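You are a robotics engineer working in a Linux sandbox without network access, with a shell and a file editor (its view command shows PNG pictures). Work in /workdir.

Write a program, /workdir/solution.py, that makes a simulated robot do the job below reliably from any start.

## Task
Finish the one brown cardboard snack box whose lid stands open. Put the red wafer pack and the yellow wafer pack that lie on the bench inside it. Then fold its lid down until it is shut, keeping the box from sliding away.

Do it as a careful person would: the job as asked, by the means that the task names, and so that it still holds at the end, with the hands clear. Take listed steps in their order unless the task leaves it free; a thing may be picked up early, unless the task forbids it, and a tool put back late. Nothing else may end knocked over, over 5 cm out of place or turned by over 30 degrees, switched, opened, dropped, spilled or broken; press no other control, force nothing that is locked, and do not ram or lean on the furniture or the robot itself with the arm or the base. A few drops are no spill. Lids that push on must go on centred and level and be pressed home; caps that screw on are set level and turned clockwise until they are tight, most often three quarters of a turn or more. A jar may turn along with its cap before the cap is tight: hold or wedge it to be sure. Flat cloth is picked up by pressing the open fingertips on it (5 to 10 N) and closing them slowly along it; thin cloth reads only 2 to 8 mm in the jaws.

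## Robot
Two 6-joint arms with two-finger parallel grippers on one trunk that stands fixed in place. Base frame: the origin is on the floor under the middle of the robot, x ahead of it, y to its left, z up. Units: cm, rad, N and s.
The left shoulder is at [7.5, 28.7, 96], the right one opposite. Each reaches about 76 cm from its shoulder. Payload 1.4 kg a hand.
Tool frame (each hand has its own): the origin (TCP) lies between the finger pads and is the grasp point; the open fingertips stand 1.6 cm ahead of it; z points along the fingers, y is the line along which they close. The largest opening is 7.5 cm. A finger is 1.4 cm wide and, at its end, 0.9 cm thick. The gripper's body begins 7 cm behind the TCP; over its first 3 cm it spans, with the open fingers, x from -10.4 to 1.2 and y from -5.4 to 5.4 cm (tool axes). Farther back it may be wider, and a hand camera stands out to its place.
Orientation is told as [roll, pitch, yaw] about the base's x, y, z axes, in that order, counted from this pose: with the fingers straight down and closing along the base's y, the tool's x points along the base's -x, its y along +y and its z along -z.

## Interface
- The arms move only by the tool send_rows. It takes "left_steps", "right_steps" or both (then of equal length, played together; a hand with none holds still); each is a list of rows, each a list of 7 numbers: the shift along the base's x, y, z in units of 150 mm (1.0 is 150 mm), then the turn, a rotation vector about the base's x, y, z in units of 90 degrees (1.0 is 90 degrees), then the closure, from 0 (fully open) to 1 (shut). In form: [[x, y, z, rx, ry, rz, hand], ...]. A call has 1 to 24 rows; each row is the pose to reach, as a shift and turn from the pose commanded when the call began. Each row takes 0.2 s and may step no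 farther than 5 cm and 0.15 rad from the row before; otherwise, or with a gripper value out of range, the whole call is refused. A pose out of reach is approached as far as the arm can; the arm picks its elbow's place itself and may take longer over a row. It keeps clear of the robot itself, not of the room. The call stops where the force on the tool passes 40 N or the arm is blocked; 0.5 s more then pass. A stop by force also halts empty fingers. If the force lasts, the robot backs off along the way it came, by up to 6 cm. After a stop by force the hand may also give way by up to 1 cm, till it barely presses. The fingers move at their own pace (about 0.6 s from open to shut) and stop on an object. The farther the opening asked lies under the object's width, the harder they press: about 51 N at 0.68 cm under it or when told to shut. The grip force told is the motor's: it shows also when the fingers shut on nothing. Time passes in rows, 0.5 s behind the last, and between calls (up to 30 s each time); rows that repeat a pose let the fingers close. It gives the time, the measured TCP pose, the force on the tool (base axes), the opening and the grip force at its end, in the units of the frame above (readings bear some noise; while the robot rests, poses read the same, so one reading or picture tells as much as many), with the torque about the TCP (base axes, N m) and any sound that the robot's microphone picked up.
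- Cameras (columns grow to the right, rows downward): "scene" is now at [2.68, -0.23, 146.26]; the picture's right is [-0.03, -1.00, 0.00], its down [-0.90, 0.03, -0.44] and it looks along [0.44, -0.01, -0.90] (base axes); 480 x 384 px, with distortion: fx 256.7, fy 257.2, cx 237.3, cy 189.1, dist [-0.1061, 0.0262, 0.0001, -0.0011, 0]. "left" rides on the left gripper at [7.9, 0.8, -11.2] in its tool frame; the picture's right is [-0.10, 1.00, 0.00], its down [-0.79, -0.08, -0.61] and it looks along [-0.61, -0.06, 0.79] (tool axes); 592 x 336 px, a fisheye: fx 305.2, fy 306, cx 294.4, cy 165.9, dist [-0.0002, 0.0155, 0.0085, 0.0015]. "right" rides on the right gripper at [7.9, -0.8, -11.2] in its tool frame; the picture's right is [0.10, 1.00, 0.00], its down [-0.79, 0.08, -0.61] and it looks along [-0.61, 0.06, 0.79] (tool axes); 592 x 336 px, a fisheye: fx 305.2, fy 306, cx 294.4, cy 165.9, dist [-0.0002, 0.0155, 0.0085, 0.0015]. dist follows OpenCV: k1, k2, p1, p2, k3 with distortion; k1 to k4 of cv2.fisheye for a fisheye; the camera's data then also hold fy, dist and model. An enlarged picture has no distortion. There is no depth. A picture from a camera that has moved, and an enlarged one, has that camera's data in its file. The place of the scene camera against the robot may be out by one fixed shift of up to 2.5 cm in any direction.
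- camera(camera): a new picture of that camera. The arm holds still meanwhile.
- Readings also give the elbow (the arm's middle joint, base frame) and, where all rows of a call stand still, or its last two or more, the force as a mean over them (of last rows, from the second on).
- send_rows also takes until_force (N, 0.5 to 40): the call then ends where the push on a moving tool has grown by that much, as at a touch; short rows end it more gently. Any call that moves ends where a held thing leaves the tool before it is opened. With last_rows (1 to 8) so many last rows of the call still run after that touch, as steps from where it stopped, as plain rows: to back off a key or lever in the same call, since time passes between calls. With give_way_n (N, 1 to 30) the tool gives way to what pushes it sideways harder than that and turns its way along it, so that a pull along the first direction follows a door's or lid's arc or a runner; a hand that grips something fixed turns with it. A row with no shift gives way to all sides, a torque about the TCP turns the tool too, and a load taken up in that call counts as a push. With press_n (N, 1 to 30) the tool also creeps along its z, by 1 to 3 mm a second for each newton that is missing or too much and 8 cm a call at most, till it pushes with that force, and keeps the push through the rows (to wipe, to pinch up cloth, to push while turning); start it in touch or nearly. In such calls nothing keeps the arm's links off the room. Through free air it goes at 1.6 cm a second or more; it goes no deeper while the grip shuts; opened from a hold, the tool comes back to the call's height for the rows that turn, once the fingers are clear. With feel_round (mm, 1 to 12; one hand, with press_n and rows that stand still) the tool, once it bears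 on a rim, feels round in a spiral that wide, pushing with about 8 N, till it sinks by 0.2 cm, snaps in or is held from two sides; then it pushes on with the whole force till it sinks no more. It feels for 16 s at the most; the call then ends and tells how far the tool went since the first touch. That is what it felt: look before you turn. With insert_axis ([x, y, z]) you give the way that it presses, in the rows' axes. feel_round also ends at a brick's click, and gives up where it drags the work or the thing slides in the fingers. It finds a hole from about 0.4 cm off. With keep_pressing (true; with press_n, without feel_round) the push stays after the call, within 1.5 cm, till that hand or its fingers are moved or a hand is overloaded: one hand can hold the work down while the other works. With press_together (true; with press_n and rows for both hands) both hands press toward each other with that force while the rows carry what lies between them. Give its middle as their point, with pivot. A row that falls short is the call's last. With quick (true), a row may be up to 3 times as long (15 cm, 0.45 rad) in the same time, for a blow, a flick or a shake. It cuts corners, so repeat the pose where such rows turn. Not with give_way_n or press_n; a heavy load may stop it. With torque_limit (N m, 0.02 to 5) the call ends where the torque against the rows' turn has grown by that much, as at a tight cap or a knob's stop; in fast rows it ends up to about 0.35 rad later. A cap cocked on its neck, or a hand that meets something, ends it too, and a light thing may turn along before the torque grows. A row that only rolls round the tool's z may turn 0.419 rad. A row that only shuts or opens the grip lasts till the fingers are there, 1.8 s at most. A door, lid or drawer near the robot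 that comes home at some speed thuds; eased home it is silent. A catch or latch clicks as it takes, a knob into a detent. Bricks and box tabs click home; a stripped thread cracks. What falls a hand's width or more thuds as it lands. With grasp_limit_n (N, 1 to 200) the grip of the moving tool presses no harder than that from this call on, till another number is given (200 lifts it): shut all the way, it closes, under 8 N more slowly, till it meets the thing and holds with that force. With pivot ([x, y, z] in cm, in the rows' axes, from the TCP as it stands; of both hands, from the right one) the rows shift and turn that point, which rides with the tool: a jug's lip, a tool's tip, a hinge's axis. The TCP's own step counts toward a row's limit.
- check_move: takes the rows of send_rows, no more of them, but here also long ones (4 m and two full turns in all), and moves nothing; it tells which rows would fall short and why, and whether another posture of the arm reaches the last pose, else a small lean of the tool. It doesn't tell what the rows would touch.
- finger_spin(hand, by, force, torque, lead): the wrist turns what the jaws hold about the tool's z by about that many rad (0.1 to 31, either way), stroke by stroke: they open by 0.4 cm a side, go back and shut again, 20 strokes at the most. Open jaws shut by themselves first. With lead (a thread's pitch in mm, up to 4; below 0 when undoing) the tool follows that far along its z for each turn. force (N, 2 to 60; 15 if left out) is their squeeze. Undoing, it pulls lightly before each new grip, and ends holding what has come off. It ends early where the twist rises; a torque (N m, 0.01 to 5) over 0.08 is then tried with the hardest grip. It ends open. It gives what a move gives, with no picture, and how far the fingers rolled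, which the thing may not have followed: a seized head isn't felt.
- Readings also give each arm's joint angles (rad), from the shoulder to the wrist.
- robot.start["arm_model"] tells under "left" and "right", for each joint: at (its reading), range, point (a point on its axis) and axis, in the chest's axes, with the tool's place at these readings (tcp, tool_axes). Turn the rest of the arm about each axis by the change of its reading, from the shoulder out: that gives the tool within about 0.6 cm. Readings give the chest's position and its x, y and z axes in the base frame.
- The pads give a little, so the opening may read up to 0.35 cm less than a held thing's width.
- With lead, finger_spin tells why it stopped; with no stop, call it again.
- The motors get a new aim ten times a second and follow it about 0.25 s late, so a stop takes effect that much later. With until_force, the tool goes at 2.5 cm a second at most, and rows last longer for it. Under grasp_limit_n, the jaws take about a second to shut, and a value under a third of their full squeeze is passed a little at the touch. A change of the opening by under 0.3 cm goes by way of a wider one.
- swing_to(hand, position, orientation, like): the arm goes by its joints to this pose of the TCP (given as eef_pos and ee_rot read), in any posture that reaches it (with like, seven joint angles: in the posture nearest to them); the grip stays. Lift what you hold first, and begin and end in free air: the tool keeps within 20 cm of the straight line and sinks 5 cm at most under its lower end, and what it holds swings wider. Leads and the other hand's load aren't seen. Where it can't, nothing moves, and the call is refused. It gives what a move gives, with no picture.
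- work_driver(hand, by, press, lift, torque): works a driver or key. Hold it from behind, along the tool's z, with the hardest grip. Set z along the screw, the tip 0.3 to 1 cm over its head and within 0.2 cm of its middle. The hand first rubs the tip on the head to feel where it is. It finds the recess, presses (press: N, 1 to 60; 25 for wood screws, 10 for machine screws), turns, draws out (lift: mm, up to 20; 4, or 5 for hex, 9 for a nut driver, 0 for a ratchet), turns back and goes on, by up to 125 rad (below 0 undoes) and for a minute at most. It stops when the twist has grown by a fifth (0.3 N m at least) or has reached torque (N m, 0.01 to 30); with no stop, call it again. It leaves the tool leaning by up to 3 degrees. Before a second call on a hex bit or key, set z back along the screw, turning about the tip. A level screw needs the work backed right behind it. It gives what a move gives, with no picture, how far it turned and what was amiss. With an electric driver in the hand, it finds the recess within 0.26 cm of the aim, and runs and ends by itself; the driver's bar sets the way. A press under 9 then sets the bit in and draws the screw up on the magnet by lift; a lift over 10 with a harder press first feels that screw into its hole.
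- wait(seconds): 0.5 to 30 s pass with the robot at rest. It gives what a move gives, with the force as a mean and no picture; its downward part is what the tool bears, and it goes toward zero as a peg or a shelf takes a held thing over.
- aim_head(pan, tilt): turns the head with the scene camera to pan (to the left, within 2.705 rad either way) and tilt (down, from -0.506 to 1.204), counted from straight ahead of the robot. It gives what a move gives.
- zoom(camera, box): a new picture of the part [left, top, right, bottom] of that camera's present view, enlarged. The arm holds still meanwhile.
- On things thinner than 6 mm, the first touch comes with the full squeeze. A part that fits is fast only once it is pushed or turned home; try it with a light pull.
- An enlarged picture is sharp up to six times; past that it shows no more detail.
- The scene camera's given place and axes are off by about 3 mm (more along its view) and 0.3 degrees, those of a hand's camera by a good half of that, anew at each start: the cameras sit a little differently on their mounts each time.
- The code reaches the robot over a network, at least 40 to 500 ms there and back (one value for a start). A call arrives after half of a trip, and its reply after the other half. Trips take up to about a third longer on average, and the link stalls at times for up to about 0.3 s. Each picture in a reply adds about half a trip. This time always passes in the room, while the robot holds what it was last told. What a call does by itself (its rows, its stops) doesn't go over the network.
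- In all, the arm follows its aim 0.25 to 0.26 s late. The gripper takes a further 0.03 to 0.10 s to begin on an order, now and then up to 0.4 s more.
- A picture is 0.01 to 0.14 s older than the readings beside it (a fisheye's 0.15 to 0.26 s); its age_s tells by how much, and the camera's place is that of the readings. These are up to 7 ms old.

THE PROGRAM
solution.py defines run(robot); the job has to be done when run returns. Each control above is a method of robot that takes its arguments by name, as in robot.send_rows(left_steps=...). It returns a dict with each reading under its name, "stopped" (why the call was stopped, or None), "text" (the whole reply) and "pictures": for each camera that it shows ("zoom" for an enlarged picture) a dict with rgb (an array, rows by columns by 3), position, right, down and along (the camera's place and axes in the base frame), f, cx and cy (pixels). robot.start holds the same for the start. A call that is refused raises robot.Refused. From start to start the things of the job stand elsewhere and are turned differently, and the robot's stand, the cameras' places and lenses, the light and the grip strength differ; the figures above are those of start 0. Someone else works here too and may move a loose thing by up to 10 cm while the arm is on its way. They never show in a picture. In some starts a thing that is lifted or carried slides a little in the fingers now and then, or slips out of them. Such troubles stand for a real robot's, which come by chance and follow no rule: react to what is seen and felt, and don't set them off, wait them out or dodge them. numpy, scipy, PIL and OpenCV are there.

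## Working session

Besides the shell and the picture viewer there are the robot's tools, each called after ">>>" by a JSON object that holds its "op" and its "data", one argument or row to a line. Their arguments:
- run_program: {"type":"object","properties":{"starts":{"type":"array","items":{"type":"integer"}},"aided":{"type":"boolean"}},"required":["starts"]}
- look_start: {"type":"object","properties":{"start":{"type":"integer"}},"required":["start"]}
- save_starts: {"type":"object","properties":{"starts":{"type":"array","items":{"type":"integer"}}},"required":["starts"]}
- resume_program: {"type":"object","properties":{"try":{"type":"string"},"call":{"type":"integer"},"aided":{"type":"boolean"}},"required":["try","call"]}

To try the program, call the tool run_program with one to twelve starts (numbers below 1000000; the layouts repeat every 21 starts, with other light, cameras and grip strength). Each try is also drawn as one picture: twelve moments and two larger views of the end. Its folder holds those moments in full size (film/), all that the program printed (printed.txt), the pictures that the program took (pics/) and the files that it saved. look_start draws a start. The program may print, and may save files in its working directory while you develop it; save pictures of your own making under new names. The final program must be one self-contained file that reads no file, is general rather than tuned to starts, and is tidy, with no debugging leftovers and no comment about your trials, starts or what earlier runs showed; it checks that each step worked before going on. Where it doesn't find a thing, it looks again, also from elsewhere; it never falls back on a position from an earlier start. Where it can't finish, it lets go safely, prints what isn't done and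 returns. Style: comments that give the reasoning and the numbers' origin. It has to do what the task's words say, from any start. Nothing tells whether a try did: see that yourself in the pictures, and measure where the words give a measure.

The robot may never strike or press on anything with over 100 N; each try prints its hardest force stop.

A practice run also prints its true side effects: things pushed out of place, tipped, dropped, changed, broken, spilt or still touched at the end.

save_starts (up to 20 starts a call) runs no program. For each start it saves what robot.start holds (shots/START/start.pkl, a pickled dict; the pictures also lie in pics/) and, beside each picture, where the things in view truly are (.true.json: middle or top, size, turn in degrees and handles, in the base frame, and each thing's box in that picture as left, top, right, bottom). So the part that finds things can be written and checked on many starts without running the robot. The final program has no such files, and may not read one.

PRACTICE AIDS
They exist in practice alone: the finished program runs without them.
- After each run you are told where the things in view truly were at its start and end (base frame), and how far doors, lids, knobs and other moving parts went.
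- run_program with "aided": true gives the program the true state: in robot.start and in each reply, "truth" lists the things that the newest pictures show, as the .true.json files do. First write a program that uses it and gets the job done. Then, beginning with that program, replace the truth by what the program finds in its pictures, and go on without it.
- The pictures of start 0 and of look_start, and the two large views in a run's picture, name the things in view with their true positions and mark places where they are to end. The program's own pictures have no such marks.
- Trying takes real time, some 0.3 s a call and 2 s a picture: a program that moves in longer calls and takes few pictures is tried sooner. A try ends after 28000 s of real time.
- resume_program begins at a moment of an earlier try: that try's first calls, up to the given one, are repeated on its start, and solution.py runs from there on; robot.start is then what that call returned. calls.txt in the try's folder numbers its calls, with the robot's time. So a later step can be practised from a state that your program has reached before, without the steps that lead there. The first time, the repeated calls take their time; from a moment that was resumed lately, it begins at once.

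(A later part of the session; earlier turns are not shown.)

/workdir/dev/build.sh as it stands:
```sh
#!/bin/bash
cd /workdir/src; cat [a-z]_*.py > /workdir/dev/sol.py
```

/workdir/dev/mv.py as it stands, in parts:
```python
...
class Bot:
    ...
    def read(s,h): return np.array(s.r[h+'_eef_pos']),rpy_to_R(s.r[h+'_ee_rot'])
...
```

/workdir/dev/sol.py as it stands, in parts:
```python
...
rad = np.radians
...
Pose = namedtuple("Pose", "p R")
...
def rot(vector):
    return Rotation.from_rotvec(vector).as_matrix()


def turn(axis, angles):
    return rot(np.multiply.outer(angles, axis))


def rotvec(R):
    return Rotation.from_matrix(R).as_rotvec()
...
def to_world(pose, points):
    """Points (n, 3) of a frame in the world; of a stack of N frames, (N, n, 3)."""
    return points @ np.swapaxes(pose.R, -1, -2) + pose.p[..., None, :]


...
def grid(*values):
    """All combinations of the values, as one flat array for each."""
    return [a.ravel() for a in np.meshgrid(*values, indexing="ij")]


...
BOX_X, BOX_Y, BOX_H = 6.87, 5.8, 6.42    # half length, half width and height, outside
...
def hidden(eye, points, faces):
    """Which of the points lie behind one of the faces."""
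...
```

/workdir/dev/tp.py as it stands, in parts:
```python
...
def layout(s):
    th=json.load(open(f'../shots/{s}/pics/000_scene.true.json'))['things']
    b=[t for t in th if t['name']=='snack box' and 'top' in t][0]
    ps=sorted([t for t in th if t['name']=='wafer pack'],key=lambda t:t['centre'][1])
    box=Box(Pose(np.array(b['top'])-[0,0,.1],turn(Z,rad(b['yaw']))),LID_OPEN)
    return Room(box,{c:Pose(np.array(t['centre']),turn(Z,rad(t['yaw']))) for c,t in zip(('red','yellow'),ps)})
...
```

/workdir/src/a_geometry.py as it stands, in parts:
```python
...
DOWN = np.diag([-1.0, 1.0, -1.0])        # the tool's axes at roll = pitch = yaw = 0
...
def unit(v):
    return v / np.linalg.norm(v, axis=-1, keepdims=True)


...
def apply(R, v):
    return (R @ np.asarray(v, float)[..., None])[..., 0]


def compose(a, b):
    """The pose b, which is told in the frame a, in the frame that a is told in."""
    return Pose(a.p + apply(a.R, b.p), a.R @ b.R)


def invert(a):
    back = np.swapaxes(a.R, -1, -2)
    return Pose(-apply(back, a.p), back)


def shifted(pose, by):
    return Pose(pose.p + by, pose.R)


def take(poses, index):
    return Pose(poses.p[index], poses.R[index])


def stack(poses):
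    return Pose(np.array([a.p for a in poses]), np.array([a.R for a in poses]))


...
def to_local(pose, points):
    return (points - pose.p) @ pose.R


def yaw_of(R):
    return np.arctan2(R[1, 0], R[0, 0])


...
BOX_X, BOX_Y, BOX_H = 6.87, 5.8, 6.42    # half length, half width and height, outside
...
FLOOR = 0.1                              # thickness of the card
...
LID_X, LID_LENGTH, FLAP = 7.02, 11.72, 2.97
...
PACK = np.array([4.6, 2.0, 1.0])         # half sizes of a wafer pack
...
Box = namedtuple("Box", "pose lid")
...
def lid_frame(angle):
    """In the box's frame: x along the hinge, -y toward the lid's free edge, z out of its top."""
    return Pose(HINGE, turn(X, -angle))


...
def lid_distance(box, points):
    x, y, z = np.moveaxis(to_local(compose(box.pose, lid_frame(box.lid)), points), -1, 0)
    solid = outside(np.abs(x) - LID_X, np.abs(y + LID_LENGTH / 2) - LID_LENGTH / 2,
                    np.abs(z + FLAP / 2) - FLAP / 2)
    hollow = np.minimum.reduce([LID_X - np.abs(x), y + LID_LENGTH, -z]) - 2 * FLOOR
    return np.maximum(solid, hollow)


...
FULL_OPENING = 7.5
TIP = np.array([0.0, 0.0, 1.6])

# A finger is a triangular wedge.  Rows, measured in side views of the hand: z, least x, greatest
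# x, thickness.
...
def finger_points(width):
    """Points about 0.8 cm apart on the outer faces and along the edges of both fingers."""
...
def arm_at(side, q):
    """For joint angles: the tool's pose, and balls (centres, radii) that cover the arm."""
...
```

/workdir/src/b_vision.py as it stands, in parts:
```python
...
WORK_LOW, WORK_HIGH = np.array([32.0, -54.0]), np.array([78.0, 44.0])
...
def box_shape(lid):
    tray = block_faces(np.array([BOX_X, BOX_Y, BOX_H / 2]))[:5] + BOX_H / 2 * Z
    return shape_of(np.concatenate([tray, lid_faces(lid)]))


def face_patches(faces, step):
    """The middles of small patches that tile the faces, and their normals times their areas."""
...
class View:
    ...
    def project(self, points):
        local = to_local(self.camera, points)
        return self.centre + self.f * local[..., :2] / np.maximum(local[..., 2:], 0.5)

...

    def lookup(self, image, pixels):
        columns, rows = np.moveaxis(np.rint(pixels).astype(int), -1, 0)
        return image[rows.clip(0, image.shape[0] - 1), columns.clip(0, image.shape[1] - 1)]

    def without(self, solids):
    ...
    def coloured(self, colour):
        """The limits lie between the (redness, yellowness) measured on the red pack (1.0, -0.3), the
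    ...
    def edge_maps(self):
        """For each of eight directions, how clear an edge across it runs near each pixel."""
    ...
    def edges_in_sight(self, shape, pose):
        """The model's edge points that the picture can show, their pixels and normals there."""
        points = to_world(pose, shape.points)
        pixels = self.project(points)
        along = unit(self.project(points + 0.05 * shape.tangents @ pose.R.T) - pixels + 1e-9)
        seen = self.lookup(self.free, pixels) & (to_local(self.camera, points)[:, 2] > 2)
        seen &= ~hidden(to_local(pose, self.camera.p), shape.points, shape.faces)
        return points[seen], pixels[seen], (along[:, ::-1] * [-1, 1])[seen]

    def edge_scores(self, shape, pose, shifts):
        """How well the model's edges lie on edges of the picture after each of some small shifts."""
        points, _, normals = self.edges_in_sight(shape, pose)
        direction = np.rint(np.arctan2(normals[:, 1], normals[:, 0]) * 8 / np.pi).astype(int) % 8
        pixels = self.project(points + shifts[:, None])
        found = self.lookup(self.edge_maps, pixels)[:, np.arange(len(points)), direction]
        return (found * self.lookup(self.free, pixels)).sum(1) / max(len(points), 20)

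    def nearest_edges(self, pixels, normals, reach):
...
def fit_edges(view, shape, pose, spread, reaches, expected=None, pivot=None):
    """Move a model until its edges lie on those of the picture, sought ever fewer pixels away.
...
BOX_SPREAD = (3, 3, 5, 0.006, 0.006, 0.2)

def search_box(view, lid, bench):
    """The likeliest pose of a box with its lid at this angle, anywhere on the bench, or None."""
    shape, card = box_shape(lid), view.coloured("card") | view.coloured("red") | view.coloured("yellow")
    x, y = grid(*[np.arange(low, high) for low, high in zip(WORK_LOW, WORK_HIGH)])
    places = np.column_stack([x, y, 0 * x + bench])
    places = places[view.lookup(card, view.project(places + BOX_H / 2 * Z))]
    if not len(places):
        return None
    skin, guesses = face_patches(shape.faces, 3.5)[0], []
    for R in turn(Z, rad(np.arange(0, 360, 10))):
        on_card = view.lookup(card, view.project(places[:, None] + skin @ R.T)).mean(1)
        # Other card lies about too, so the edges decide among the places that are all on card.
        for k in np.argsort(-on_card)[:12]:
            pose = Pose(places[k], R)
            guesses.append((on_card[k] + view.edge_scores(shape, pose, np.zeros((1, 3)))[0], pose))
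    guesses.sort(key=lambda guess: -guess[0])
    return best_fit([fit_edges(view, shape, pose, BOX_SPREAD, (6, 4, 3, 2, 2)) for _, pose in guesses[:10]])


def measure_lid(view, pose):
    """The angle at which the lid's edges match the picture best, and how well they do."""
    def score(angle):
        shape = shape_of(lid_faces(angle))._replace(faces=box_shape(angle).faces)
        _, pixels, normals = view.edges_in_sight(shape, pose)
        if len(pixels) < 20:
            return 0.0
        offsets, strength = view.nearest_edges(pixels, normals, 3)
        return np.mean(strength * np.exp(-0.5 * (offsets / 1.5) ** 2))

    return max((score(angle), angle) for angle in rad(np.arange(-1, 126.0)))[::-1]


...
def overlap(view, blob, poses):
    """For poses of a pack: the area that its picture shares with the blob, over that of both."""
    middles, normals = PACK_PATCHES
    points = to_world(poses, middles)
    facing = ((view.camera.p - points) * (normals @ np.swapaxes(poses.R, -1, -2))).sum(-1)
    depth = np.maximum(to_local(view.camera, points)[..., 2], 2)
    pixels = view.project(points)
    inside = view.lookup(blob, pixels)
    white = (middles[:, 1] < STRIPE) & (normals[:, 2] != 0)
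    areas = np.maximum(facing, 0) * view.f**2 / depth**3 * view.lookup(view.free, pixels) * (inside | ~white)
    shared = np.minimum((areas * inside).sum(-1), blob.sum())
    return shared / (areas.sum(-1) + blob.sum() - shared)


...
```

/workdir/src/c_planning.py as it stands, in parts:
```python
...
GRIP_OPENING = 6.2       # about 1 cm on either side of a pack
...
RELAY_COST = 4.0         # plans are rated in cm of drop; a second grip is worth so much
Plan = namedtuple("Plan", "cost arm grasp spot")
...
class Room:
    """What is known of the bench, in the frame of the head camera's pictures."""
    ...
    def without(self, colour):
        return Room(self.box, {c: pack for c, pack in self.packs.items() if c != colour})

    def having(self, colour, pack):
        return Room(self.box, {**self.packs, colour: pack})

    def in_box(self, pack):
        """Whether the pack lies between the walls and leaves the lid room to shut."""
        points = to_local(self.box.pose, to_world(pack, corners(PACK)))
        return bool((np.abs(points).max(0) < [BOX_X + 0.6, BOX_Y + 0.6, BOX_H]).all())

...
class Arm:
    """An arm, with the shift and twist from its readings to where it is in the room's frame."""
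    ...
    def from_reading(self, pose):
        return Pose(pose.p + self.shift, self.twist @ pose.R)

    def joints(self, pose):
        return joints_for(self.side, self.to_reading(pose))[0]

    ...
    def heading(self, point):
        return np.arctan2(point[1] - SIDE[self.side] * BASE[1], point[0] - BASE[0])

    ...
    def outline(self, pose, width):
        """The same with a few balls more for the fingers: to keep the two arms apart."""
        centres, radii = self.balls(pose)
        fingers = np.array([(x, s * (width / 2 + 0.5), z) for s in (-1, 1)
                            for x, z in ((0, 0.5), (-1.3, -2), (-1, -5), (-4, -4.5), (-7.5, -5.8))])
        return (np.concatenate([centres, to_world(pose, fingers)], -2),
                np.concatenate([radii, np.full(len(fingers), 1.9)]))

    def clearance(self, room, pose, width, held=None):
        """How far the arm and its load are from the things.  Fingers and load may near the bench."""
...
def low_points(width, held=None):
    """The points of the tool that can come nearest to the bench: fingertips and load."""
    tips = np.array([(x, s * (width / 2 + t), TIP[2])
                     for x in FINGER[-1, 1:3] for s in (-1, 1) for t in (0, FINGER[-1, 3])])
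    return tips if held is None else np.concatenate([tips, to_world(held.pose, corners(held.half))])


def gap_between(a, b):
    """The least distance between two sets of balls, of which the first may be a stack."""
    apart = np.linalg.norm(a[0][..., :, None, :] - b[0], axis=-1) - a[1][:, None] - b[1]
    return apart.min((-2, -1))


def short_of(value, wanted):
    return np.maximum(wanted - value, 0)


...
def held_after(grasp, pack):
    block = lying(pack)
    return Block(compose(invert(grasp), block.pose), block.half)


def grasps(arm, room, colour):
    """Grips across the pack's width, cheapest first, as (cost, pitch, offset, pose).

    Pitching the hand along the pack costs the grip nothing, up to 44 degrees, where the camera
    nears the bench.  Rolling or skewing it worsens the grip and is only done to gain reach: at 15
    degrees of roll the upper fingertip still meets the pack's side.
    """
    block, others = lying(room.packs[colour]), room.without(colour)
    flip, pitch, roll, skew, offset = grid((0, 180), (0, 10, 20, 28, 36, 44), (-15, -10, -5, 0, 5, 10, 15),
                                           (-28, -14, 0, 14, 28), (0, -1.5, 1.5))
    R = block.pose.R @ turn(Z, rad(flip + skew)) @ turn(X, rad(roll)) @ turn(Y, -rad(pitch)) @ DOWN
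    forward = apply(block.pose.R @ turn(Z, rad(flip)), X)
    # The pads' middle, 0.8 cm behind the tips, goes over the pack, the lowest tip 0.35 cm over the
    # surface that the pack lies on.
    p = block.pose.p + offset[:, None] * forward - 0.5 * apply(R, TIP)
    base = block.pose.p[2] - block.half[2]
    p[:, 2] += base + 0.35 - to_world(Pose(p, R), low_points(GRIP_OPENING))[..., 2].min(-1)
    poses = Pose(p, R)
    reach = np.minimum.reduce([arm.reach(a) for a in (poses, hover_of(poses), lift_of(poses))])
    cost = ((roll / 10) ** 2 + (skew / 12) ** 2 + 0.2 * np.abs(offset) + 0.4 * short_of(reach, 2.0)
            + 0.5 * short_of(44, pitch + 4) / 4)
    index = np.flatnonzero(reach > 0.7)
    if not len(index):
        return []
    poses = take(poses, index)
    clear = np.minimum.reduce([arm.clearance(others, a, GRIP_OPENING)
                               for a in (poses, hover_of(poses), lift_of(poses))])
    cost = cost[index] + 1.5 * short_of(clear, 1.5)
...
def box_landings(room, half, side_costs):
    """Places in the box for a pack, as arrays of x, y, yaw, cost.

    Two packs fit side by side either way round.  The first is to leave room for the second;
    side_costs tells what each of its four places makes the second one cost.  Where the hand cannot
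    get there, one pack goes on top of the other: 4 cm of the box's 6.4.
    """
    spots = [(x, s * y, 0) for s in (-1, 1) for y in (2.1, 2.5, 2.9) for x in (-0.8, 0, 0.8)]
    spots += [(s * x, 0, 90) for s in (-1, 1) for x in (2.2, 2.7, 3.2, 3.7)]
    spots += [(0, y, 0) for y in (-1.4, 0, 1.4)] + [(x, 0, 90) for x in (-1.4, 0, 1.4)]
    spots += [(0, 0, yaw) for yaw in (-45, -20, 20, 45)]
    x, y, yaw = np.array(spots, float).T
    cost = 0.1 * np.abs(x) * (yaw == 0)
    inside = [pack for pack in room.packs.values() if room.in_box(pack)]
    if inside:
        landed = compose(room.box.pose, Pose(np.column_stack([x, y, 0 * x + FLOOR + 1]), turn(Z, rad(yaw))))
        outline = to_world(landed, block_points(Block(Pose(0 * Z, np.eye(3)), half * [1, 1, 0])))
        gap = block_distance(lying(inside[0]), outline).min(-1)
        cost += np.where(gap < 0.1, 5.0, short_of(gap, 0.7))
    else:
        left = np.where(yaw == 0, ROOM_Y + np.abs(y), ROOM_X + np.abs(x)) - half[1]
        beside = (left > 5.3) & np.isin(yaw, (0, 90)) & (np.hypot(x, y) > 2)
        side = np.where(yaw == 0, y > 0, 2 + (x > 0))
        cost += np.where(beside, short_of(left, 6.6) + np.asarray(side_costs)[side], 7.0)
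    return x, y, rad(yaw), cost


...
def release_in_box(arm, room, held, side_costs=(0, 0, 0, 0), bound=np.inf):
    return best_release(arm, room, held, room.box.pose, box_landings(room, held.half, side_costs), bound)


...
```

View /workdir/pics/a.png

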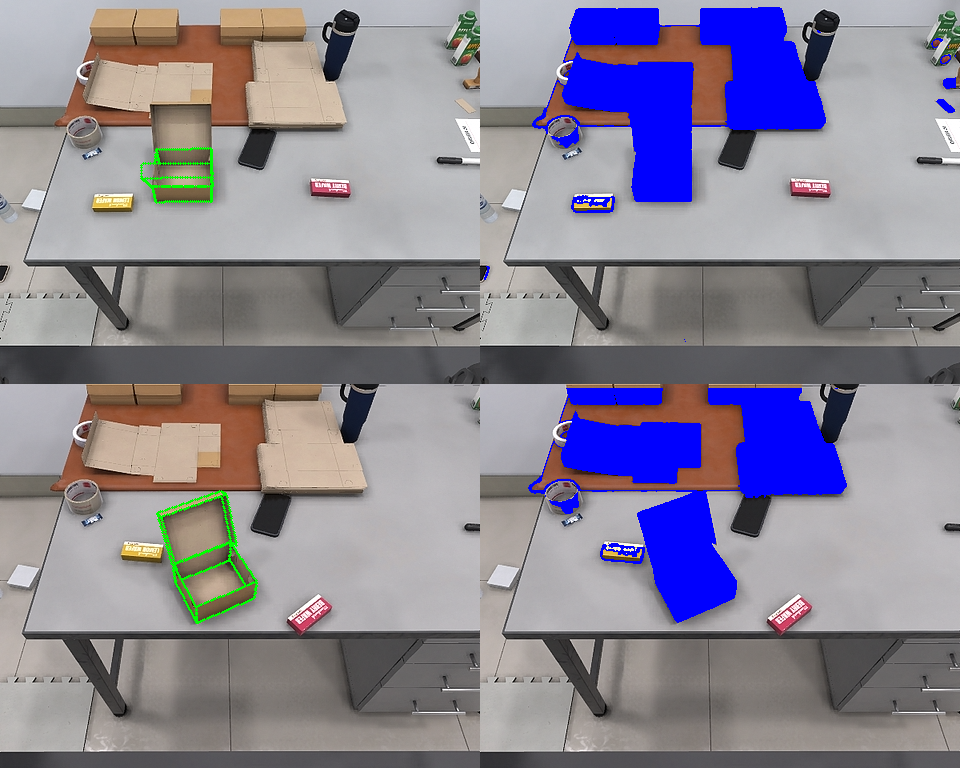

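```bash
cd /workdir/src; python3 - <<'E'
s=open('b_vision.py').read()
a=s.index('def search_box'); b=s.index('def measure_lid')
s=s[:a]+'''def search_box(view, lid, bench):
    """The likeliest pose of a box with its lid at this angle, anywhere on the bench, or None."""
    shape, card = box_shape(lid), view.coloured("card") | view.coloured("red") | view.coloured("yellow")
    skin = face_patches(shape.faces, 3.0)[0]

    def on_card(poses):
        return card[view.index(view.project(to_world(poses, skin)))].mean(-1)

    x, y = grid(*[np.arange(low, high) for low, high in zip(WORK_LOW, WORK_HIGH)])
    places = np.column_stack([x, y, 0 * x + bench])
    places = places[card[view.index(view.project(places + BOX_H / 2 * Z))]]
    guesses = []
    for R in turn(Z, rad(np.arange(0, 360, 10))):
        # Other card lies about too, so the edges decide among the places that are all on card.
        # Within 8 cm the same edges are in sight.
        fitting = places[on_card(Pose(places, R)) > 0.85]
        for cell in np.unique(fitting // 8, axis=0):
            near = fitting[(fitting // 8 == cell).all(1)]
            scores = view.edge_scores(shape, Pose(near[0], R), near - near[0]) + on_card(Pose(near, R))
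            guesses.append((scores.max(), Pose(near[scores.argmax()], R)))
    guesses.sort(key=lambda guess: -guess[0])
    fits = [fit_edges(view, shape, pose, BOX_SPREAD, (6, 4, 3, 2, 2)) for _, pose in guesses[:12]]
    return max(fits, key=lambda fit: fit.score * np.sqrt(fit.count) * on_card(fit.pose) ** 2, default=None)


'''+s[b:]
s=s.replace('''    def lookup(self, image, pixels):
        columns, rows = np.moveaxis(np.rint(pixels).astype(int), -1, 0)
        return image[rows.clip(0, image.shape[0] - 1), columns.clip(0, image.shape[1] - 1)]
''','''    def index(self, pixels):
        """Rows and columns; pixels outside the picture fall on its border, which is never free."""
        columns, rows = np.moveaxis(np.rint(pixels).astype(int), -1, 0)
        return rows.clip(0, self.free.shape[0] - 1), columns.clip(0, self.free.shape[1] - 1)
''')
s=s.replace("self.lookup(self.free, pixels) & (to_local","self.free[self.index(pixels)] & (to_local")
s=s.replace('''        pixels = self.project(points + shifts[:, None])
        found = self.lookup(self.edge_maps, pixels)[:, np.arange(len(points)), direction]
        return (found * self.lookup(self.free, pixels)).sum(1) / max(len(points), 20)
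''','''        index = self.index(self.project(points + shifts[:, None]))
        return (self.edge_maps[(*index, direction)] * self.free[index]).sum(1) / max(len(points), 20)
''')
s=s.replace('''    pixels = view.project(points)
    inside = view.lookup(blob, pixels)
''','''    index = view.index(view.project(points))
    inside = blob[index]
''').replace("view.lookup(view.free, pixels) * (inside","view.free[index] * (inside")
open('b_vision.py','w').write(s)
E
cd ../dev; ./build.sh; python3 tv.py | cut -c1-150
```

```text
1 wide 0.75 [ 1.15 -0.59  0.02] close 0.72 [ 0.94 -0.68  0.26] -0.4 lid 117 0.73 t 1.0 2.4
    yellow  | None | 0.87 177 [-0.11  0.03 -0.02] 0.6 up1.00 1.5
    red  | 0.93 177 [ 0.16 -0.01 -0.03] -0.3 up1.00 | 1.01 177 [-0.04 -0.05 -0.02] -0.0 up1.00 1.0
2 wide 0.72 [-1.77 -0.91  1.45] close 0.61 [-1.8  -0.92  1.48] 0.4 lid 117 0.63 t 1.3 2.6
    yellow  | 0.89 158 [0.14 0.04 0.01] 0.1 up1.00 | 1.02 158 [ 0.08 -0.02 -0.08] 0.2 up1.00 1.0
    red  | 1.01 177 [-0.03  0.07 -0.02] -0.7 up1.00 | 0.98 177 [ 0.01 -0.06 -0.15] -0.5 up1.00 1.5
3 wide 0.77 [1.69 0.   0.63] close 0.78 [ 1.47 -0.03  0.87] -1.0 lid 117 0.77 t 1.0 2.3
    yellow  | 1.02 177 [0.25 0.26 0.  ] -1.6 up1.00 | 0.97 177 [ 0.23  0.2  -0.06] -0.5 up1.00 1.1
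    red  | 1.01 177 [-0.31 -0.14 -0.04] -1.0 up1.00 | 1.00 177 [-0.41 -0.1  -0.05] -0.9 up1.00 1.2
5 wide 0.76 [ 1.49 -1.12  1.02] close 0.75 [ 1.38 -1.19  1.1 ] -0.4 lid 117 0.77 t 1.3 2.7
    yellow  | 0.80 177 [ 0.16 -0.07 -0.01] 7.5 up1.00 | 1.00 177 [ 0.02  0.05 -0.05] 0.4 up1.00 1.2
    red  | 0.87 177 [ 0.46 -0.13 -0.01] 0.1 up1.00 | 0.97 177 [ 0.2  -0.16  0.01] 0.3 up1.00 1.1
6 wide 0.74 [ 1.49 -0.21  0.42] close 0.72 [ 1.29 -0.28  0.65] -0.5 lid 117 0.75 t 1.0 2.1
    yellow  | 0.87 158 [0.08 0.17 0.02] -0.8 up1.00 | 0.94 158 [ 0.02  0.08 -0.03] -0.0 up1.00 1.1
    red  | 1.07 177 [ 0.08 -0.1   0.01] -0.4 up1.00 | 1.10 177 [ 0.03 -0.16 -0.1 ] -0.0 up1.00 1.1
9 wide 0.73 [0.93 0.62 1.52] close 0.72 [0.82 0.55 1.59] 0.3 lid 117 0.74 t 1.2 2.6
    yellow  | 0.80 177 [ 0.23  0.04 -0.  ] -2.3 up1.00 | 0.95 177 [ 0.01 -0.   -0.06] -0.5 up1.00 1.1
    red  | 0.94 177 [ 0.12 -0.25 -0.  ] -0.7 up1.00 | 1.05 177 [ 0.06 -0.21 -0.09] -0.0 up1.00 1.1
12 wide 0.79 [1.32 1.64 1.24] close 0.77 [1.22 1.62 1.3 ] 0.3 lid 117 0.76 t 1.0 2.1
    yellow  | 0.76 177 [-0.01  0.21 -0.  ] 0.1 up1.00 | 0.90 177 [-0.07  0.01 -0.05] 0.3 up1.00 1.2
    red  | 0.93 141 [-0.03 -0.01  0.  ] -0.4 up1.00 | 1.05 141 [-0.01 -0.14 -0.13] -0.1 up1.00 1.2
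14 wide 0.71 [0.8  0.72 1.29] close 0.69 [0.62 0.64 1.5 ] 0.3 lid 117 0.72 t 1.3 2.4
    yellow  | 0.88 163 [ 0.18  0.01 -0.01] -1.1 up1.00 | 1.00 177 [ 0.04 -0.   -0.09] 0.1 up1.00 0.9
    red  | 0.86 177 [ 0.1   0.06 -0.04] 0.5 up1.00 | 1.05 177 [ 0.04 -0.07 -0.09] 0.1 up1.00 1.0
16 wide 0.76 [-0.61  1.2   0.6 ] close 0.77 [-0.78  1.12  0.77] 0.4 lid 117 0.77 t 1.0 2.2
    yellow  | None | 1.06 80 [-0.1   0.14 -0.03] 0.1 up1.00 1.0
    red  | 1.00 177 [ 0.33 -0.17 -0.01] -0.4 up1.00 | 1.06 177 [ 0.23 -0.12 -0.09] 0.2 up1.00 1.0
17 wide 0.78 [ 1.14 -0.85  1.44] close 0.76 [ 1.   -0.91  1.56] 0.4 lid 117 0.76 t 1.2 2.4
    yellow  | 0.84 177 [ 0.23  0.16 -0.  ] -1.9 up1.00 | 1.05 158 [0.01 0.07 0.01] -0.2 up1.00 1.1
    red  | 1.01 141 [ 0.14 -0.05  0.  ] -0.2 up1.00 | 1.09 141 [-0.08 -0.08 -0.  ] -0.1 up1.00 1.1
18 wide 0.71 [ 1.14 -1.27  1.67] close 0.67 [ 1.06 -1.35  1.68] 0.2 lid 117 0.70 t 1.4 2.7
    yellow  | 0.91 177 [ 0.1   0.12 -0.02] -0.9 up1.00 | 0.97 177 [-0.01 -0.03 -0.08] -0.5 up1.00 1.2
    red  | 0.93 177 [ 0.24 -0.03 -0.03] -0.2 up1.00 | 0.98 177 [ 0.05 -0.11 -0.04] 0.1 up1.00 1.0
19 wide 0.73 [-0.18  1.57  0.88] close 0.67 [-0.24  1.54  0.93] 0.0 lid 117 0.69 t 1.7 3.2
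    yellow  | 0.86 177 [ 0.07  0.26 -0.01] 0.1 up1.00 | 0.98 177 [ 0.    0.18 -0.07] 0.2 up1.00 1.2
    red  | 0.92 148 [ 0.07  0.11 -0.  ] -0.5 up1.00 | 1.01 177 [ 0.09  0.02 -0.11] -0.2 up1.00 1.1
```

```bash
cd /workdir; python3 - <<'E'
import json,glob,cv2
for s in range(0,40,3):
    o=[]
    for c in ('scene','left','right'):
        j=json.load(open(f'shots/{s}/pics/000_{c}.json')); im=cv2.imread(f'shots/{s}/pics/000_{c}.png')
        o.append((im.shape[:2],j['f'],j['cx'],j['cy']))
    print(s,o)
E
cd src; python3 - <<'E'
s=open('c_planning.py').read()
s=s.replace('''(-28, -14, 0, 14, 28), (0, -1.5, 1.5))''','''(-28, -14, 0, 14, 28), (0, -1.5, 1.5, -3))''')
s=s.replace("0.2 * np.abs(offset)","0.15 * offset**2")
s=s.replace("np.where(gap < 0.1, 5.0,","np.where(gap < 0.1, 3.0,").replace("np.asarray(side_costs)[side], 7.0)","np.asarray(side_costs)[side], 6.0)")
s+='''

def ideal_grips(arms, room):
    """For each arm, the pack as it is held in a plain, fully pitched grip, a little behind its middle."""
    R = turn(Y, -rad(44)) @ DOWN
    grasp = Pose(np.array([-1.5, 0, 0.1]), R)
    return [(arm, held_after(grasp, Pose(0 * Z, np.eye(3)))) for arm in arms]


def costs_of_sides(arms, room, colour):
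    """What the other pack will cost to put in, for each of the four sides that this one may take."""
    second = [c for c, pack in room.packs.items() if c != colour and not room.in_box(pack)]
    if not second:
        return np.zeros(4)
    able = [arm for arm in arms if grasps(arm, room, second[0])] or arms
    costs = []
    for x, y, yaw in ((0, -2.7, 0), (0, 2.7, 0), (-3.4, 0, 90), (3.4, 0, 90)):
        first = compose(room.box.pose, Pose(np.array([x, y, FLOOR + PACK[2]]), turn(Z, rad(yaw))))
        later, cost = room.without(second[0]).having(colour, first), 8.0
        for arm, held in ideal_grips(able, later):
            release = release_in_box(arm, later, held, bound=cost)
            cost = release.cost if release else cost
        costs.append(cost)
    return np.array(costs) - min(costs)


def spot_landings(yaws):
    return np.zeros(len(yaws)), np.zeros(len(yaws)), np.asarray(yaws, float), np.zeros(len(yaws))


def relay_plan(arms, room, colour, spots, side_costs, bound=np.inf):
    """The cheapest way to move a pack to one of the spots, from which one grip takes it in, or None."""
    pack, others, best = room.packs[colour], room.without(colour), None
    k, skew = grid(np.arange(len(spots)), rad([0, -20, 20, -40, 40]))
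    firsts = [(*grasp, arm) for arm in arms for grasp in grasps(arm, room, colour)[:6]]
    for second, ideal in ideal_grips(arms, others):
        release = release_in_box(second, others, ideal, side_costs, bound - RELAY_COST)
        if not release or not len(k):
            continue
        laid = Pose(spots[k] + PACK[2] * Z, turn(Z, second.heading(spots[k].T) + skew))
        regrasp = compose(laid, invert(ideal.pose))
        costs = (RELAY_COST + release.cost + np.abs(skew) + 0.03 * np.linalg.norm(laid.p - pack.p, axis=1)
                 + 3 * short_of(second.reach(regrasp), 3) + short_of(second.clearance(others, regrasp, GRIP_OPENING), 3))
        for cost, _, _, grasp, first in firsts:
            held = held_after(grasp, pack)
            for flip in (0, np.pi):
                put = compose(Pose(laid.p, laid.R @ turn(Z, flip)), invert(held.pose))
                reach = np.minimum(first.reach(put), first.reach(shifted(put, (BOX_H + 1.5) * Z)))
                totals = costs + 0.5 * cost + 3 * short_of(reach, 2)
                for i in np.argsort(totals)[:8]:
                    if totals[i] < bound and reach[i] > 1 and first.clearance(others, take(put, i), FULL_OPENING, held) > 2:
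                        bound, best = totals[i], Plan(totals[i], first, grasp, Pose(spots[k[i]], laid.R[i]))
    return best


def box_looks(arm, room, margin):
    """Poses from which the hand's camera sees the box and as much of its floor as may be, best
    first and well apart.  The fingers leave the view free up to 25 degrees off the tool's z."""
    target = room.box.pose.p + 5 * Z
    swing, pitch, spin, off, distance = grid((-25, 0, 25), (0, 12, 24, 36, 48), (-80, -40, 0, 40, 80),
                                             (8, 16), (26, 31, 36))
    R = turn(Z, arm.heading(target) + rad(swing)) @ turn(Y, -rad(pitch)) @ turn(Z, rad(spin)) @ DOWN
    eyes = target - distance[:, None] * apply(R @ turn(Y, -rad(off)), Z)
    poses = Pose(eyes - apply(R, CAMERA), R)
    index = np.flatnonzero(arm.reach(poses) > 2)
    index = index[arm.clearance(room, take(poses, index), FULL_OPENING) > margin]
    floor = np.column_stack(grid(np.linspace(-5.5, 5.5, 6), np.linspace(-4.5, 4.5, 6), [2.0]))
    faces = box_shape(room.box.lid).faces
    costs = [4 * hidden(to_local(room.box.pose, eyes[k]), floor, faces).mean() + distance[k] / 15
             + abs(spin[k]) / 100 + abs(swing[k]) / 80 + abs(off[k] - 16) / 40 for k in index]
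    chosen = []
    for k in index[np.argsort(costs)]:
        if len(chosen) < 3 and all(np.linalg.norm(eyes[k] - eyes[j]) > 7 for j in chosen):
            chosen.append(k)
    return [take(poses, k) for k in chosen]


def route(arm, room, goal, width, held, other, margin):
    """Joint angles at the corners of a short and low way from the arm's pose to the goal, or None.

    Between corners the joints turn evenly, which stays within reach.  The way may begin and end
    with a step up, back along the fingers or toward the shoulder.  other: the other arm's balls.
    """
    def steps_from(pose):
        inward = -turn(Z, arm.heading(pose.p)) @ X
        steps = [0 * Z, -5 * pose.R[:, 2], -10 * pose.R[:, 2] + 3 * Z]
        steps += [up * Z + back * inward for up, back in
                  ((4, 0), (8, 0), (13, 0), (19, 0), (2, 7), (9, 5), (15, 6), (22, 7), (12, 14), (24, 15))]
        poses = Pose(pose.p + np.array(steps), np.tile(pose.R, (len(steps), 1, 1)))
        return arm.joints(take(poses, (arm.reach(poses) > 0.3) | (np.arange(len(steps)) == 0)))

    def tool(q):
        return arm.from_reading(arm_at(arm.side, q)[0])

    def room_at(poses):
        """The clearance, with 2 cm more asked over the bench, for what else lies there."""
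        height = to_world(poses, low_points(width, held))[..., 2].min(-1) - room.bench
        return np.minimum.reduce([arm.clearance(room, poses, width, held), height - 1,
                                  gap_between(arm.outline(poses, width), other) - 1])

    starts, goals = steps_from(arm.pose), steps_from(goal)
    ends = tool(np.array([starts[0], goals[0]]))
    end_room, options = room_at(ends), []
    for a, b in itertools.product(starts, goals):
        way = np.array([starts[0], a, b, goals[0]])
        places = tool(way).p
        lengths = np.maximum(np.linalg.norm(np.diff(places, axis=0), axis=1), 12 * np.abs(np.diff(way, axis=0)).max(1))
        # A load is kept low and off the bench's near edge, since it may slip.
        exposure = 0 if held is None else (places[1:3, 2].sum() - 2 * room.bench
                                           + 3 * short_of(places[:, 0].min(), ends.p[:, 0].min() - 1))
        options.append((lengths.sum() + 0.5 * exposure, way, lengths))
    best, bound = None, np.inf
    for cost, way, lengths in sorted(options, key=lambda option: option[0]):
        if cost < bound:
            poses = tool(np.concatenate([np.linspace(a, b, 2 + int(length / 2))
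                                         for a, b, length in zip(way, way[1:], lengths)]))
            # Near an end that is itself tight, the clearance has only to grow.
            apart = np.linalg.norm(poses.p[:, None] - ends.p, axis=-1)
            clear = room_at(poses)
            cost += 40 * short_of(clear, np.minimum(margin, (end_room + 0.2 * apart).min(1))).max()
            if cost < bound and clear.min() > min(0.5, end_room.min() - 0.3):
                best, bound = way, cost
    return best


# The lid is pushed to from behind with shut fingers.  It is worked out at these angles; the first
# lies behind the open lid.
LID_ANGLES = rad(np.array([130, 117, 105, 92, 80, 68, 56, 45, 34, 24, 15, 8, 0.0]))

Closing = namedtuple("Closing", "cost pusher R along holder stop leave")


def tool_turns(arm, point):
    """Many orientations for a hand that works near the point, and what their oddness costs."""
    swing, pitch, spin = grid(np.arange(-80, 81, 20), np.arange(0, 71, 10), np.arange(-90, 91, 30))
    R = turn(Z, arm.heading(point) + rad(swing)) @ turn(Y, -rad(pitch)) @ turn(Z, rad(spin - swing * (pitch < 25))) @ DOWN
    return R, (spin / 90) ** 2 + (swing / 80) ** 2


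def push_poses(box, R, along, angles):
    """Tool poses (orientations, angles) that hold the lid at these angles, and the slant of the touch.

    The fingertips stay 2.5 cm from the lid's free edge.  Where they cannot lie flat on the lid,
    the fingers' side bears on that edge, which then need not slide on them; the slant is the angle
    between that side and the lid, and the overlap grows with it since errors count for more.
    """
    lid = compose(box.pose, lid_frame(angles))
    finger = finger_points(0) - TIP
    finger = finger[np.abs(np.linalg.norm(finger, axis=1) - 3) < 1]
    seen = finger @ np.swapaxes(R, -1, -2)[..., None, :, :] @ lid.R
    slant = np.arctan2(-seen[..., 2], -seen[..., 1])
    slant = np.where(seen[..., 2] < 0, slant, 0).max(-1)
    overlap = 2.5 + 0.6 * slant
    tip = np.stack([along + 0 * slant, overlap * np.cos(slant) - LID_LENGTH, overlap * np.sin(slant) + 0.35], -1)
    R = np.broadcast_to(R[..., None, :, :], (*slant.shape, 3, 3))
    return Pose(lid.p + apply(lid.R, tip) - apply(R, TIP), R), slant


def behind_lid(first):
    """The pose before the fingers go down behind the lid."""
    return shifted(first, 5.0 * unit(Z - first.R[..., 2]))


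def pushes(arm, room, angles):
    """The best ways for an arm to push the lid through the angles, as (cost, R, along, poses)."""
    turns, oddness = tool_turns(arm, room.box.pose.p)
    options = []
    for along in (0, -2.5, 2.5):
        poses, slant = push_poses(room.box, turns, along, angles)
        reach = np.minimum(arm.reach(poses).min(1), arm.reach(behind_lid(take(poses, (slice(None), 0)))))
        steepest = np.degrees(slant[:, 1:].max(1))
        # The last push has to go down the fingers rather than across them.
        costs = (0.5 * oddness + 0.3 * abs(along) + short_of(reach, 2) + (short_of(30, steepest) / 18) ** 2
                 + 3 * short_of(-turns[:, 2, 2], 0.75))
        options += [(costs[k], turns[k], along, take(poses, k))
                    for k in np.flatnonzero((reach > 0.5) & (steepest < 78))]
    chosen = []
    for cost, R, along, poses in sorted(options, key=lambda option: option[0])[:150]:
        centres, radii = arm.balls(poses)
        clear = min((room.with_lid(min(angle, room.box.lid)).distance(at) - radii).min() for angle, at in zip(angles, centres))
        if clear > 0.8:
            chosen.append((cost + short_of(clear, 2), R, along, poses))
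    return sorted(chosen, key=lambda option: option[0])[:60]


def before_stop(box, stop):
    return shifted(stop, 3.0 * (Z - stop.R[..., 2] - box.pose.R[:, 1]) / 1.5)


def stops(arm, room, angles):
    """Poses with shut fingers against the front wall, which the lid's push drives forward, as (cost,
    pose, at how many of the angles the lid is clear of the hand)."""
    box = room.box
    turns, oddness = tool_turns(arm, box.pose.p - BOX_Y * box.pose.R[:, 1])
    finger = (finger_points(0) - TIP) @ np.swapaxes(turns, -1, -2) @ box.pose.R
    # The tips stand 1.8 cm high: over anything flat on the bench and under the lid's flap.
    ahead = np.where(finger[..., 2] < BOX_H - 1.8, finger[..., 1], -np.inf).max(1)
    tips = np.column_stack([0 * ahead, -BOX_Y - ahead, 1.8 + 0 * ahead])
    poses = Pose(to_world(box.pose, tips) - apply(turns, TIP), turns)
    reach = np.minimum(arm.reach(poses), arm.reach(before_stop(box, poses)))
    costs = 0.5 * oddness + short_of(reach, 2) + ahead
    chosen = []
    for k in sorted(np.flatnonzero(reach > 0.5), key=lambda k: costs[k])[:120]:
        pose = take(poses, k)
        (centres, radii), points = arm.balls(pose), to_world(pose, finger_points(0))
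        clear = (np.minimum(room.distance(centres), centres[:, 2] - room.bench) - radii).min()
        if clear > 1 and points[:, 2].min() > room.bench + 1:
            free = [min(lid_distance(lid, points).min(), (lid_distance(lid, centres) - radii).min()) > 0.9
                    for lid in (Box(box.pose, angle) for angle in angles)]
            chosen.append((costs[k] + short_of(clear, 2), pose, (free + [False]).index(False)))
    return chosen


def closing_plan(arms, room, angles):
    """Which hand pushes the lid and how, and how the other stops the box and for how long.

    The push drives the box forward most while the lid is upright and hardly at all under 50
    degrees.  So the holder stays as long as there is room for it, and leaves at the angle with
    the index leave.  Without any place for it the plan has no holder.
    """
    best = None
    for pusher, holder in (arms, arms[::-1]):
        held_by = [(*stop, holder.outline(stop[1], 0)) for stop in stops(holder, room, angles)]
        for cost, R, along, poses in pushes(pusher, room, angles):
            options = [Closing(cost + 30, pusher, R, along, None, None, 0)]
            sweep = pusher.outline(poses, 0)
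            for more, stop, count, balls in held_by:
                if best is None or cost + more < best.cost:
                    free = (gap_between(sweep, balls) > 2.5)[:count].tolist()
                    leave = (free + [False]).index(False) - 1
                    if leave > 1:
                        late = np.degrees(angles[leave])
                        options.append(Closing(cost + more + late / 40 + short_of(50, late) / 4,
                                               pusher, R, along, holder, stop, leave))
            best = min(options + [best] * (best is not None), key=lambda option: option.cost)
    return best
'''
s=s.replace('''    def in_box(self, pack):''','''    def with_lid(self, angle):
        return Room(Box(self.box.pose, angle), self.packs)

    def in_box(self, pack):''')
open('c_planning.py','w').write(s)
s=open('a_geometry.py').read()
s=s.replace("TIP = np.array([0.0, 0.0, 1.6])\n","TIP = np.array([0.0, 0.0, 1.6])\nCAMERA = np.array([7.9, 0.0, -11.2])     # near enough for aiming it; pictures tell their own pose\n")
open('a_geometry.py','w').write(s)
E
cd ../dev; ./build.sh; cat > tl.py <<'E'
from tp import *
arms=[Arm('left'),Arm('right')]
for s in range(21):
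    room=layout(s); room=Room(room.box,{}); t=time.time()
    c=closing_plan(arms,room,LID_ANGLES); t1=time.time()-t
    L=[len(box_looks(a,room,5)) for a in arms]
    if c is None: print(s,None); continue
    P,sl=push_poses(room.box,c.R,c.along,LID_ANGLES)
    print(s,f'hinge {np.degrees(yaw_of(room.box.pose.R@turn(Z,np.pi/2))):.0f} c{c.cost:.1f} push {c.pusher.side[0]} z',c.R[:,2],'q',c.pusher.joints(take(P,1))[3:],c.along,'slant',np.degrees(sl[[1,3,6]]).round(),
      ('stop z',c.stop.R[:,2],c.holder.joints(c.stop)[3:],'leave',np.degrees(LID_ANGLES[c.leave]).round()) if c.holder else None,f'{t1:.1f}',L,flush=True)
E
python3 tl.py | sed 's/array//g; s/np.float64//g'
```

```text
0 [((384, 480), 256.7, 237.3, 189.1), ((336, 592), 305.2, 294.4, 165.9), ((336, 592), 305.2, 294.4, 165.9)]
3 [((384, 480), 270.2, 237.3, 189.1), ((336, 592), 305.2, 294.4, 165.9), ((336, 592), 305.2, 294.4, 165.9)]
6 [((384, 480), 232.1, 237.3, 189.1), ((336, 592), 305.2, 294.4, 165.9), ((336, 592), 305.2, 294.4, 165.9)]
9 [((384, 480), 220.9, 237.3, 189.1), ((336, 592), 305.2, 294.4, 165.9), ((336, 592), 305.2, 294.4, 165.9)]
12 [((384, 480), 255.1, 237.3, 189.1), ((336, 592), 305.2, 294.4, 165.9), ((336, 592), 305.2, 294.4, 165.9)]
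15 [((384, 480), 278.6, 237.3, 189.1), ((336, 592), 305.2, 294.4, 165.9), ((336, 592), 305.2, 294.4, 165.9)]
18 [((384, 480), 228.6, 237.3, 189.1), ((336, 592), 305.2, 294.4, 165.9), ((336, 592), 305.2, 294.4, 165.9)]
21 [((384, 480), 242.6, 237.3, 189.1), ((336, 592), 305.2, 294.4, 165.9), ((336, 592), 305.2, 294.4, 165.9)]
24 [((384, 480), 245.0, 237.3, 189.1), ((336, 592), 305.2, 294.4, 165.9), ((336, 592), 305.2, 294.4, 165.9)]
27 [((384, 480), 271.0, 237.3, 189.1), ((336, 592), 305.2, 294.4, 165.9), ((336, 592), 305.2, 294.4, 165.9)]
30 [((384, 480), 216.2, 237.3, 189.1), ((336, 592), 305.2, 294.4, 165.9), ((336, 592), 305.2, 294.4, 165.9)]
33 [((384, 480), 234.8, 237.3, 189.1), ((336, 592), 305.2, 294.4, 165.9), ((336, 592), 305.2, 294.4, 165.9)]
36 [((384, 480), 269.8, 237.3, 189.1), ((336, 592), 305.2, 294.4, 165.9), ((336, 592), 305.2, 294.4, 165.9)]
39 [((384, 480), 251.3, 237.3, 189.1), ((336, 592), 305.2, 294.4, 165.9), ((336, 592), 305.2, 294.4, 165.9)]Traceback (most recent call last):
  File "/workdir/dev/tl.py", line 5, in <module>
    c=closing_plan(arms,room,LID_ANGLES); t1=time.time()-t
  File "/workdir/dev/sol.py", line 1062, in closing_plan
    for cost, R, along, poses in pushes(pusher, room, angles):
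                                 ~~~~~~^^^^^^^^^^^^^^^^^^^^^^
  File "/workdir/dev/sol.py", line 1008, in pushes
    reach = np.minimum(arm.reach(poses).min(1), arm.reach(behind_lid(take(poses, (slice(None), 0)))))
                       ~~~~~~~~~^^^^^^^
  File "/workdir/dev/sol.py", line 653, in reach
    q, stretch = joints_for(self.side, self.to_reading(pose))
                 ~~~~~~~~~~^^^^^^^^^^^^^^^^^^^^^^^^^^^^^^^^^^
  File "/workdir/dev/sol.py", line 188, in joints_for
    R = turn(Z, -heading) @ pose.R                     # the arm now lies in the x-z plane
        ~~~~^^^^^^^^^^^^^
  File "/workdir/dev/sol.py", line 39, in turn
    return rot(np.multiply.outer(angles, axis))
  File "/workdir/dev/sol.py", line 35, in rot
    return Rotation.from_rotvec(vector).as_matrix()
           ~~~~~~~~~~~~~~~~~~~~^^^^^^^^
  File "scipy/spatial/transform/_rotation.pyx", line 1280, in scipy.spatial.transform._rotation.Rotation.from_rotvec
ValueError: Expected `rot_vec` to have shape (3,) or (N, 3), got (504, 13, 3)
```

```bash
cd /workdir/src; python3 - <<'E'
s=open('a_geometry.py').read()
s=s.replace('''def turn(axis, angles):
    return rot(np.multiply.outer(angles, axis))
''','''def turn(axis, angles):
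    """Turns about a unit axis by an array of angles, by Rodrigues' formula."""
    cross, angles = np.cross(np.eye(3), axis), np.asarray(angles)[..., None, None]
    return np.eye(3) + np.sin(angles) * cross + (1 - np.cos(angles)) * (cross @ cross)
''')
open('a_geometry.py','w').write(s)
E
cd ../dev; ./build.sh; python3 -c "
from sol import *
print(np.abs(turn(Y,.3)-rot(Y*.3)).max(),np.abs(turn(Z,[.3])-rot(Z*.3)).max())"; python3 tl.py | sed 's/array//g; s/np.float64//g'
```

```text
1.1102230246251565e-16 1.1102230246251565e-16
0 hinge -123 c1.3 push r z [ 0.6  0.1 -0.8] q [-0.   1.7  0.7] 0 slant [34.  9.  0.] ('stop z', ([-0.1, -0.9, -0.5]), ([ 0.4,  0.6, -0.1]), 'leave', (8.0)) 11.1 [3, 3]
1 hinge -78 c1.0 push r z [ 0.4  0.5 -0.8] q [0.6 1.1 0.5] 0 slant [30.  5.  0.] ('stop z', ([ 0.7, -0.6, -0.5]), ([-0.8,  1.1,  0.7]), 'leave', (0.0)) 1.8 [3, 3]
2 hinge -28 c2.0 push r z [ 0.2  0.6 -0.8] q [0.7 0.9 0.5] 0 slant [45. 20.  0.] ('stop z', ([ 0.6, -0.6, -0.5]), ([-1.1,  1.7, -1. ]), 'leave', (8.0)) 3.0 [3, 3]
3 hinge 89 c1.1 push l z [ 0.5 -0.3 -0.8] q [0.3 1.4 0.3] 0 slant [36. 11.  0.] ('stop z', ([ 0.4,  0.8, -0.5]), ([-0.3,  0.8,  0.4]), 'leave', (8.0)) 2.4 [3, 3]
4 hinge -21 c7.4 push r z [ 0.6  0.3 -0.8] q [0.5 1.4 0.3] 0 slant [75. 50. 14.] ('stop z', ([ 0.8, -0.3, -0.5]), ([-0.9,  1.9,  1.3]), 'leave', (15.0)) 2.2 [3, 3]
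5 hinge -66 c0.9 push r z [ 0.3  0.5 -0.8] q [ 0.5  1.1 -0.1] 0 slant [34.  9.  0.] ('stop z', ([ 0.6, -0.6, -0.5]), ([-0.9,  1.1,  0.7]), 'leave', (8.0)) 2.5 [3, 3]
6 hinge 117 c1.2 push l z [ 0.5 -0.4 -0.8] q [0.1 1.4 0.9] 0 slant [22.  0.  0.] ('stop z', ([ 0.2,  0.9, -0.5]), ([ 0.4,  0.6, -0.1]), 'leave', (0.0)) 2.4 [3, 3]
7 hinge -81 c0.9 push r z [ 0.4  0.5 -0.8] q [ 0.3  1.1 -0.2] 0 slant [33.  8.  0.] ('stop z', ([ 0.4, -0.8, -0.5]), ([-0.9,  1.1,  0.7]), 'leave', (8.0)) 2.3 [3, 3]
8 hinge 75 c1.0 push l z [ 0.4 -0.5 -0.8] q [ 0.4  1.1 -0.1] 0 slant [33.  8.  0.] ('stop z', ([ 0.6,  0.6, -0.5]), ([-0.9,  1.1,  0.7]), 'leave', (8.0)) 2.0 [3, 3]
9 hinge -53 c3.5 push r z [ 0.5  0.7 -0.5] q [0.2 1.  0.6] 2.5 slant [46. 21.  0.] ('stop z', ([ 0.8, -0.3, -0.5]), ([-0.9,  1.5,  1. ]), 'leave', (0.0)) 1.2 [3, 3]
10 hinge -112 c1.2 push r z [ 0.5  0.4 -0.8] q [0.2 1.4 0.9] 0 slant [20.  0.  0.] ('stop z', ([ 0.2, -0.8, -0.5]), ([ 0.5,  0.6, -0.1]), 'leave', (0.0)) 2.2 [3, 3]
11 hinge 82 c1.0 push l z [ 0.4 -0.5 -0.8] q [ 0.6  1.2 -0. ] 0 slant [33.  8.  0.] ('stop z', ([ 0.4,  0.8, -0.5]), ([-0.2,  0.8,  0.4]), 'leave', (8.0)) 1.7 [3, 3]
12 hinge -85 c1.3 push r z [ 0.5  0.6 -0.6] q [0.3 1.1 0.1] 0 slant [26.  1.  0.] ('stop z', ([ 0.4, -0.8, -0.5]), ([0. , 0.8, 0.5]), 'leave', (8.0)) 1.6 [3, 3]
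13 hinge -33 c3.8 push r z [ 0.4  0.5 -0.8] q [0.6 1.1 0.5] 0 slant [58. 33.  0.] ('stop z', ([ 0.8, -0.3, -0.5]), ([-0.9,  1.9,  1.2]), 'leave', (8.0)) 1.6 [3, 3]
14 hinge 26 c7.6 push l z [ 0.2 -0.7 -0.6] q [ 0.7  0.8 -1.4] -2.5 slant [68. 43.  7.] ('stop z', ([ 0.7,  0.5, -0.5]), ([-1.1,  1.7, -1. ]), 'leave', (8.0)) 1.4 [3, 3]
15 hinge -9 c8.2 push r z [ 0.5  0.4 -0.8] q [0.5 1.4 0.3] 2.5 slant [76. 51. 15.] ('stop z', ([ 0.7, -0.5, -0.5]), ([-1.3,  1.7, -1. ]), 'leave', (8.0)) 1.5 [3, 3]
16 hinge 98 c1.0 push l z [ 0.6 -0.3 -0.8] q [0.1 1.4 0.3] 0 slant [33.  8.  0.] ('stop z', ([ 0.3,  0.8, -0.5]), ([-0.3,  0.8,  0.4]), 'leave', (8.0)) 2.0 [3, 3]
17 hinge -90 c1.8 push r z [ 0.6  0.4 -0.6] q [0.1 1.4 0.9] 0 slant [30.  5.  0.] ('stop z', ([ 0.5, -0.7, -0.5]), ([-0.2,  0.8,  0.4]), 'leave', (8.0)) 1.6 [3, 3]
18 None
19 hinge -28 c5.3 push r z [ 0.4  0.5 -0.8] q [0.6 1.1 0.5] 2.5 slant [63. 38.  2.] ('stop z', ([ 0.4, -0.7, -0.5]), ([-0.9,  1.2, -1.2]), 'leave', (0.0)) 1.5 [3, 3]
20 hinge -38 c2.2 push r z [ 0.3  0.7 -0.6] q [0.7 0.8 0.6] 0 slant [37. 12.  0.] ('stop z', ([ 0.8, -0.3, -0.5]), ([-0.9,  1.9,  1.2]), 'leave', (8.0)) 1.8 [3, 3]
```

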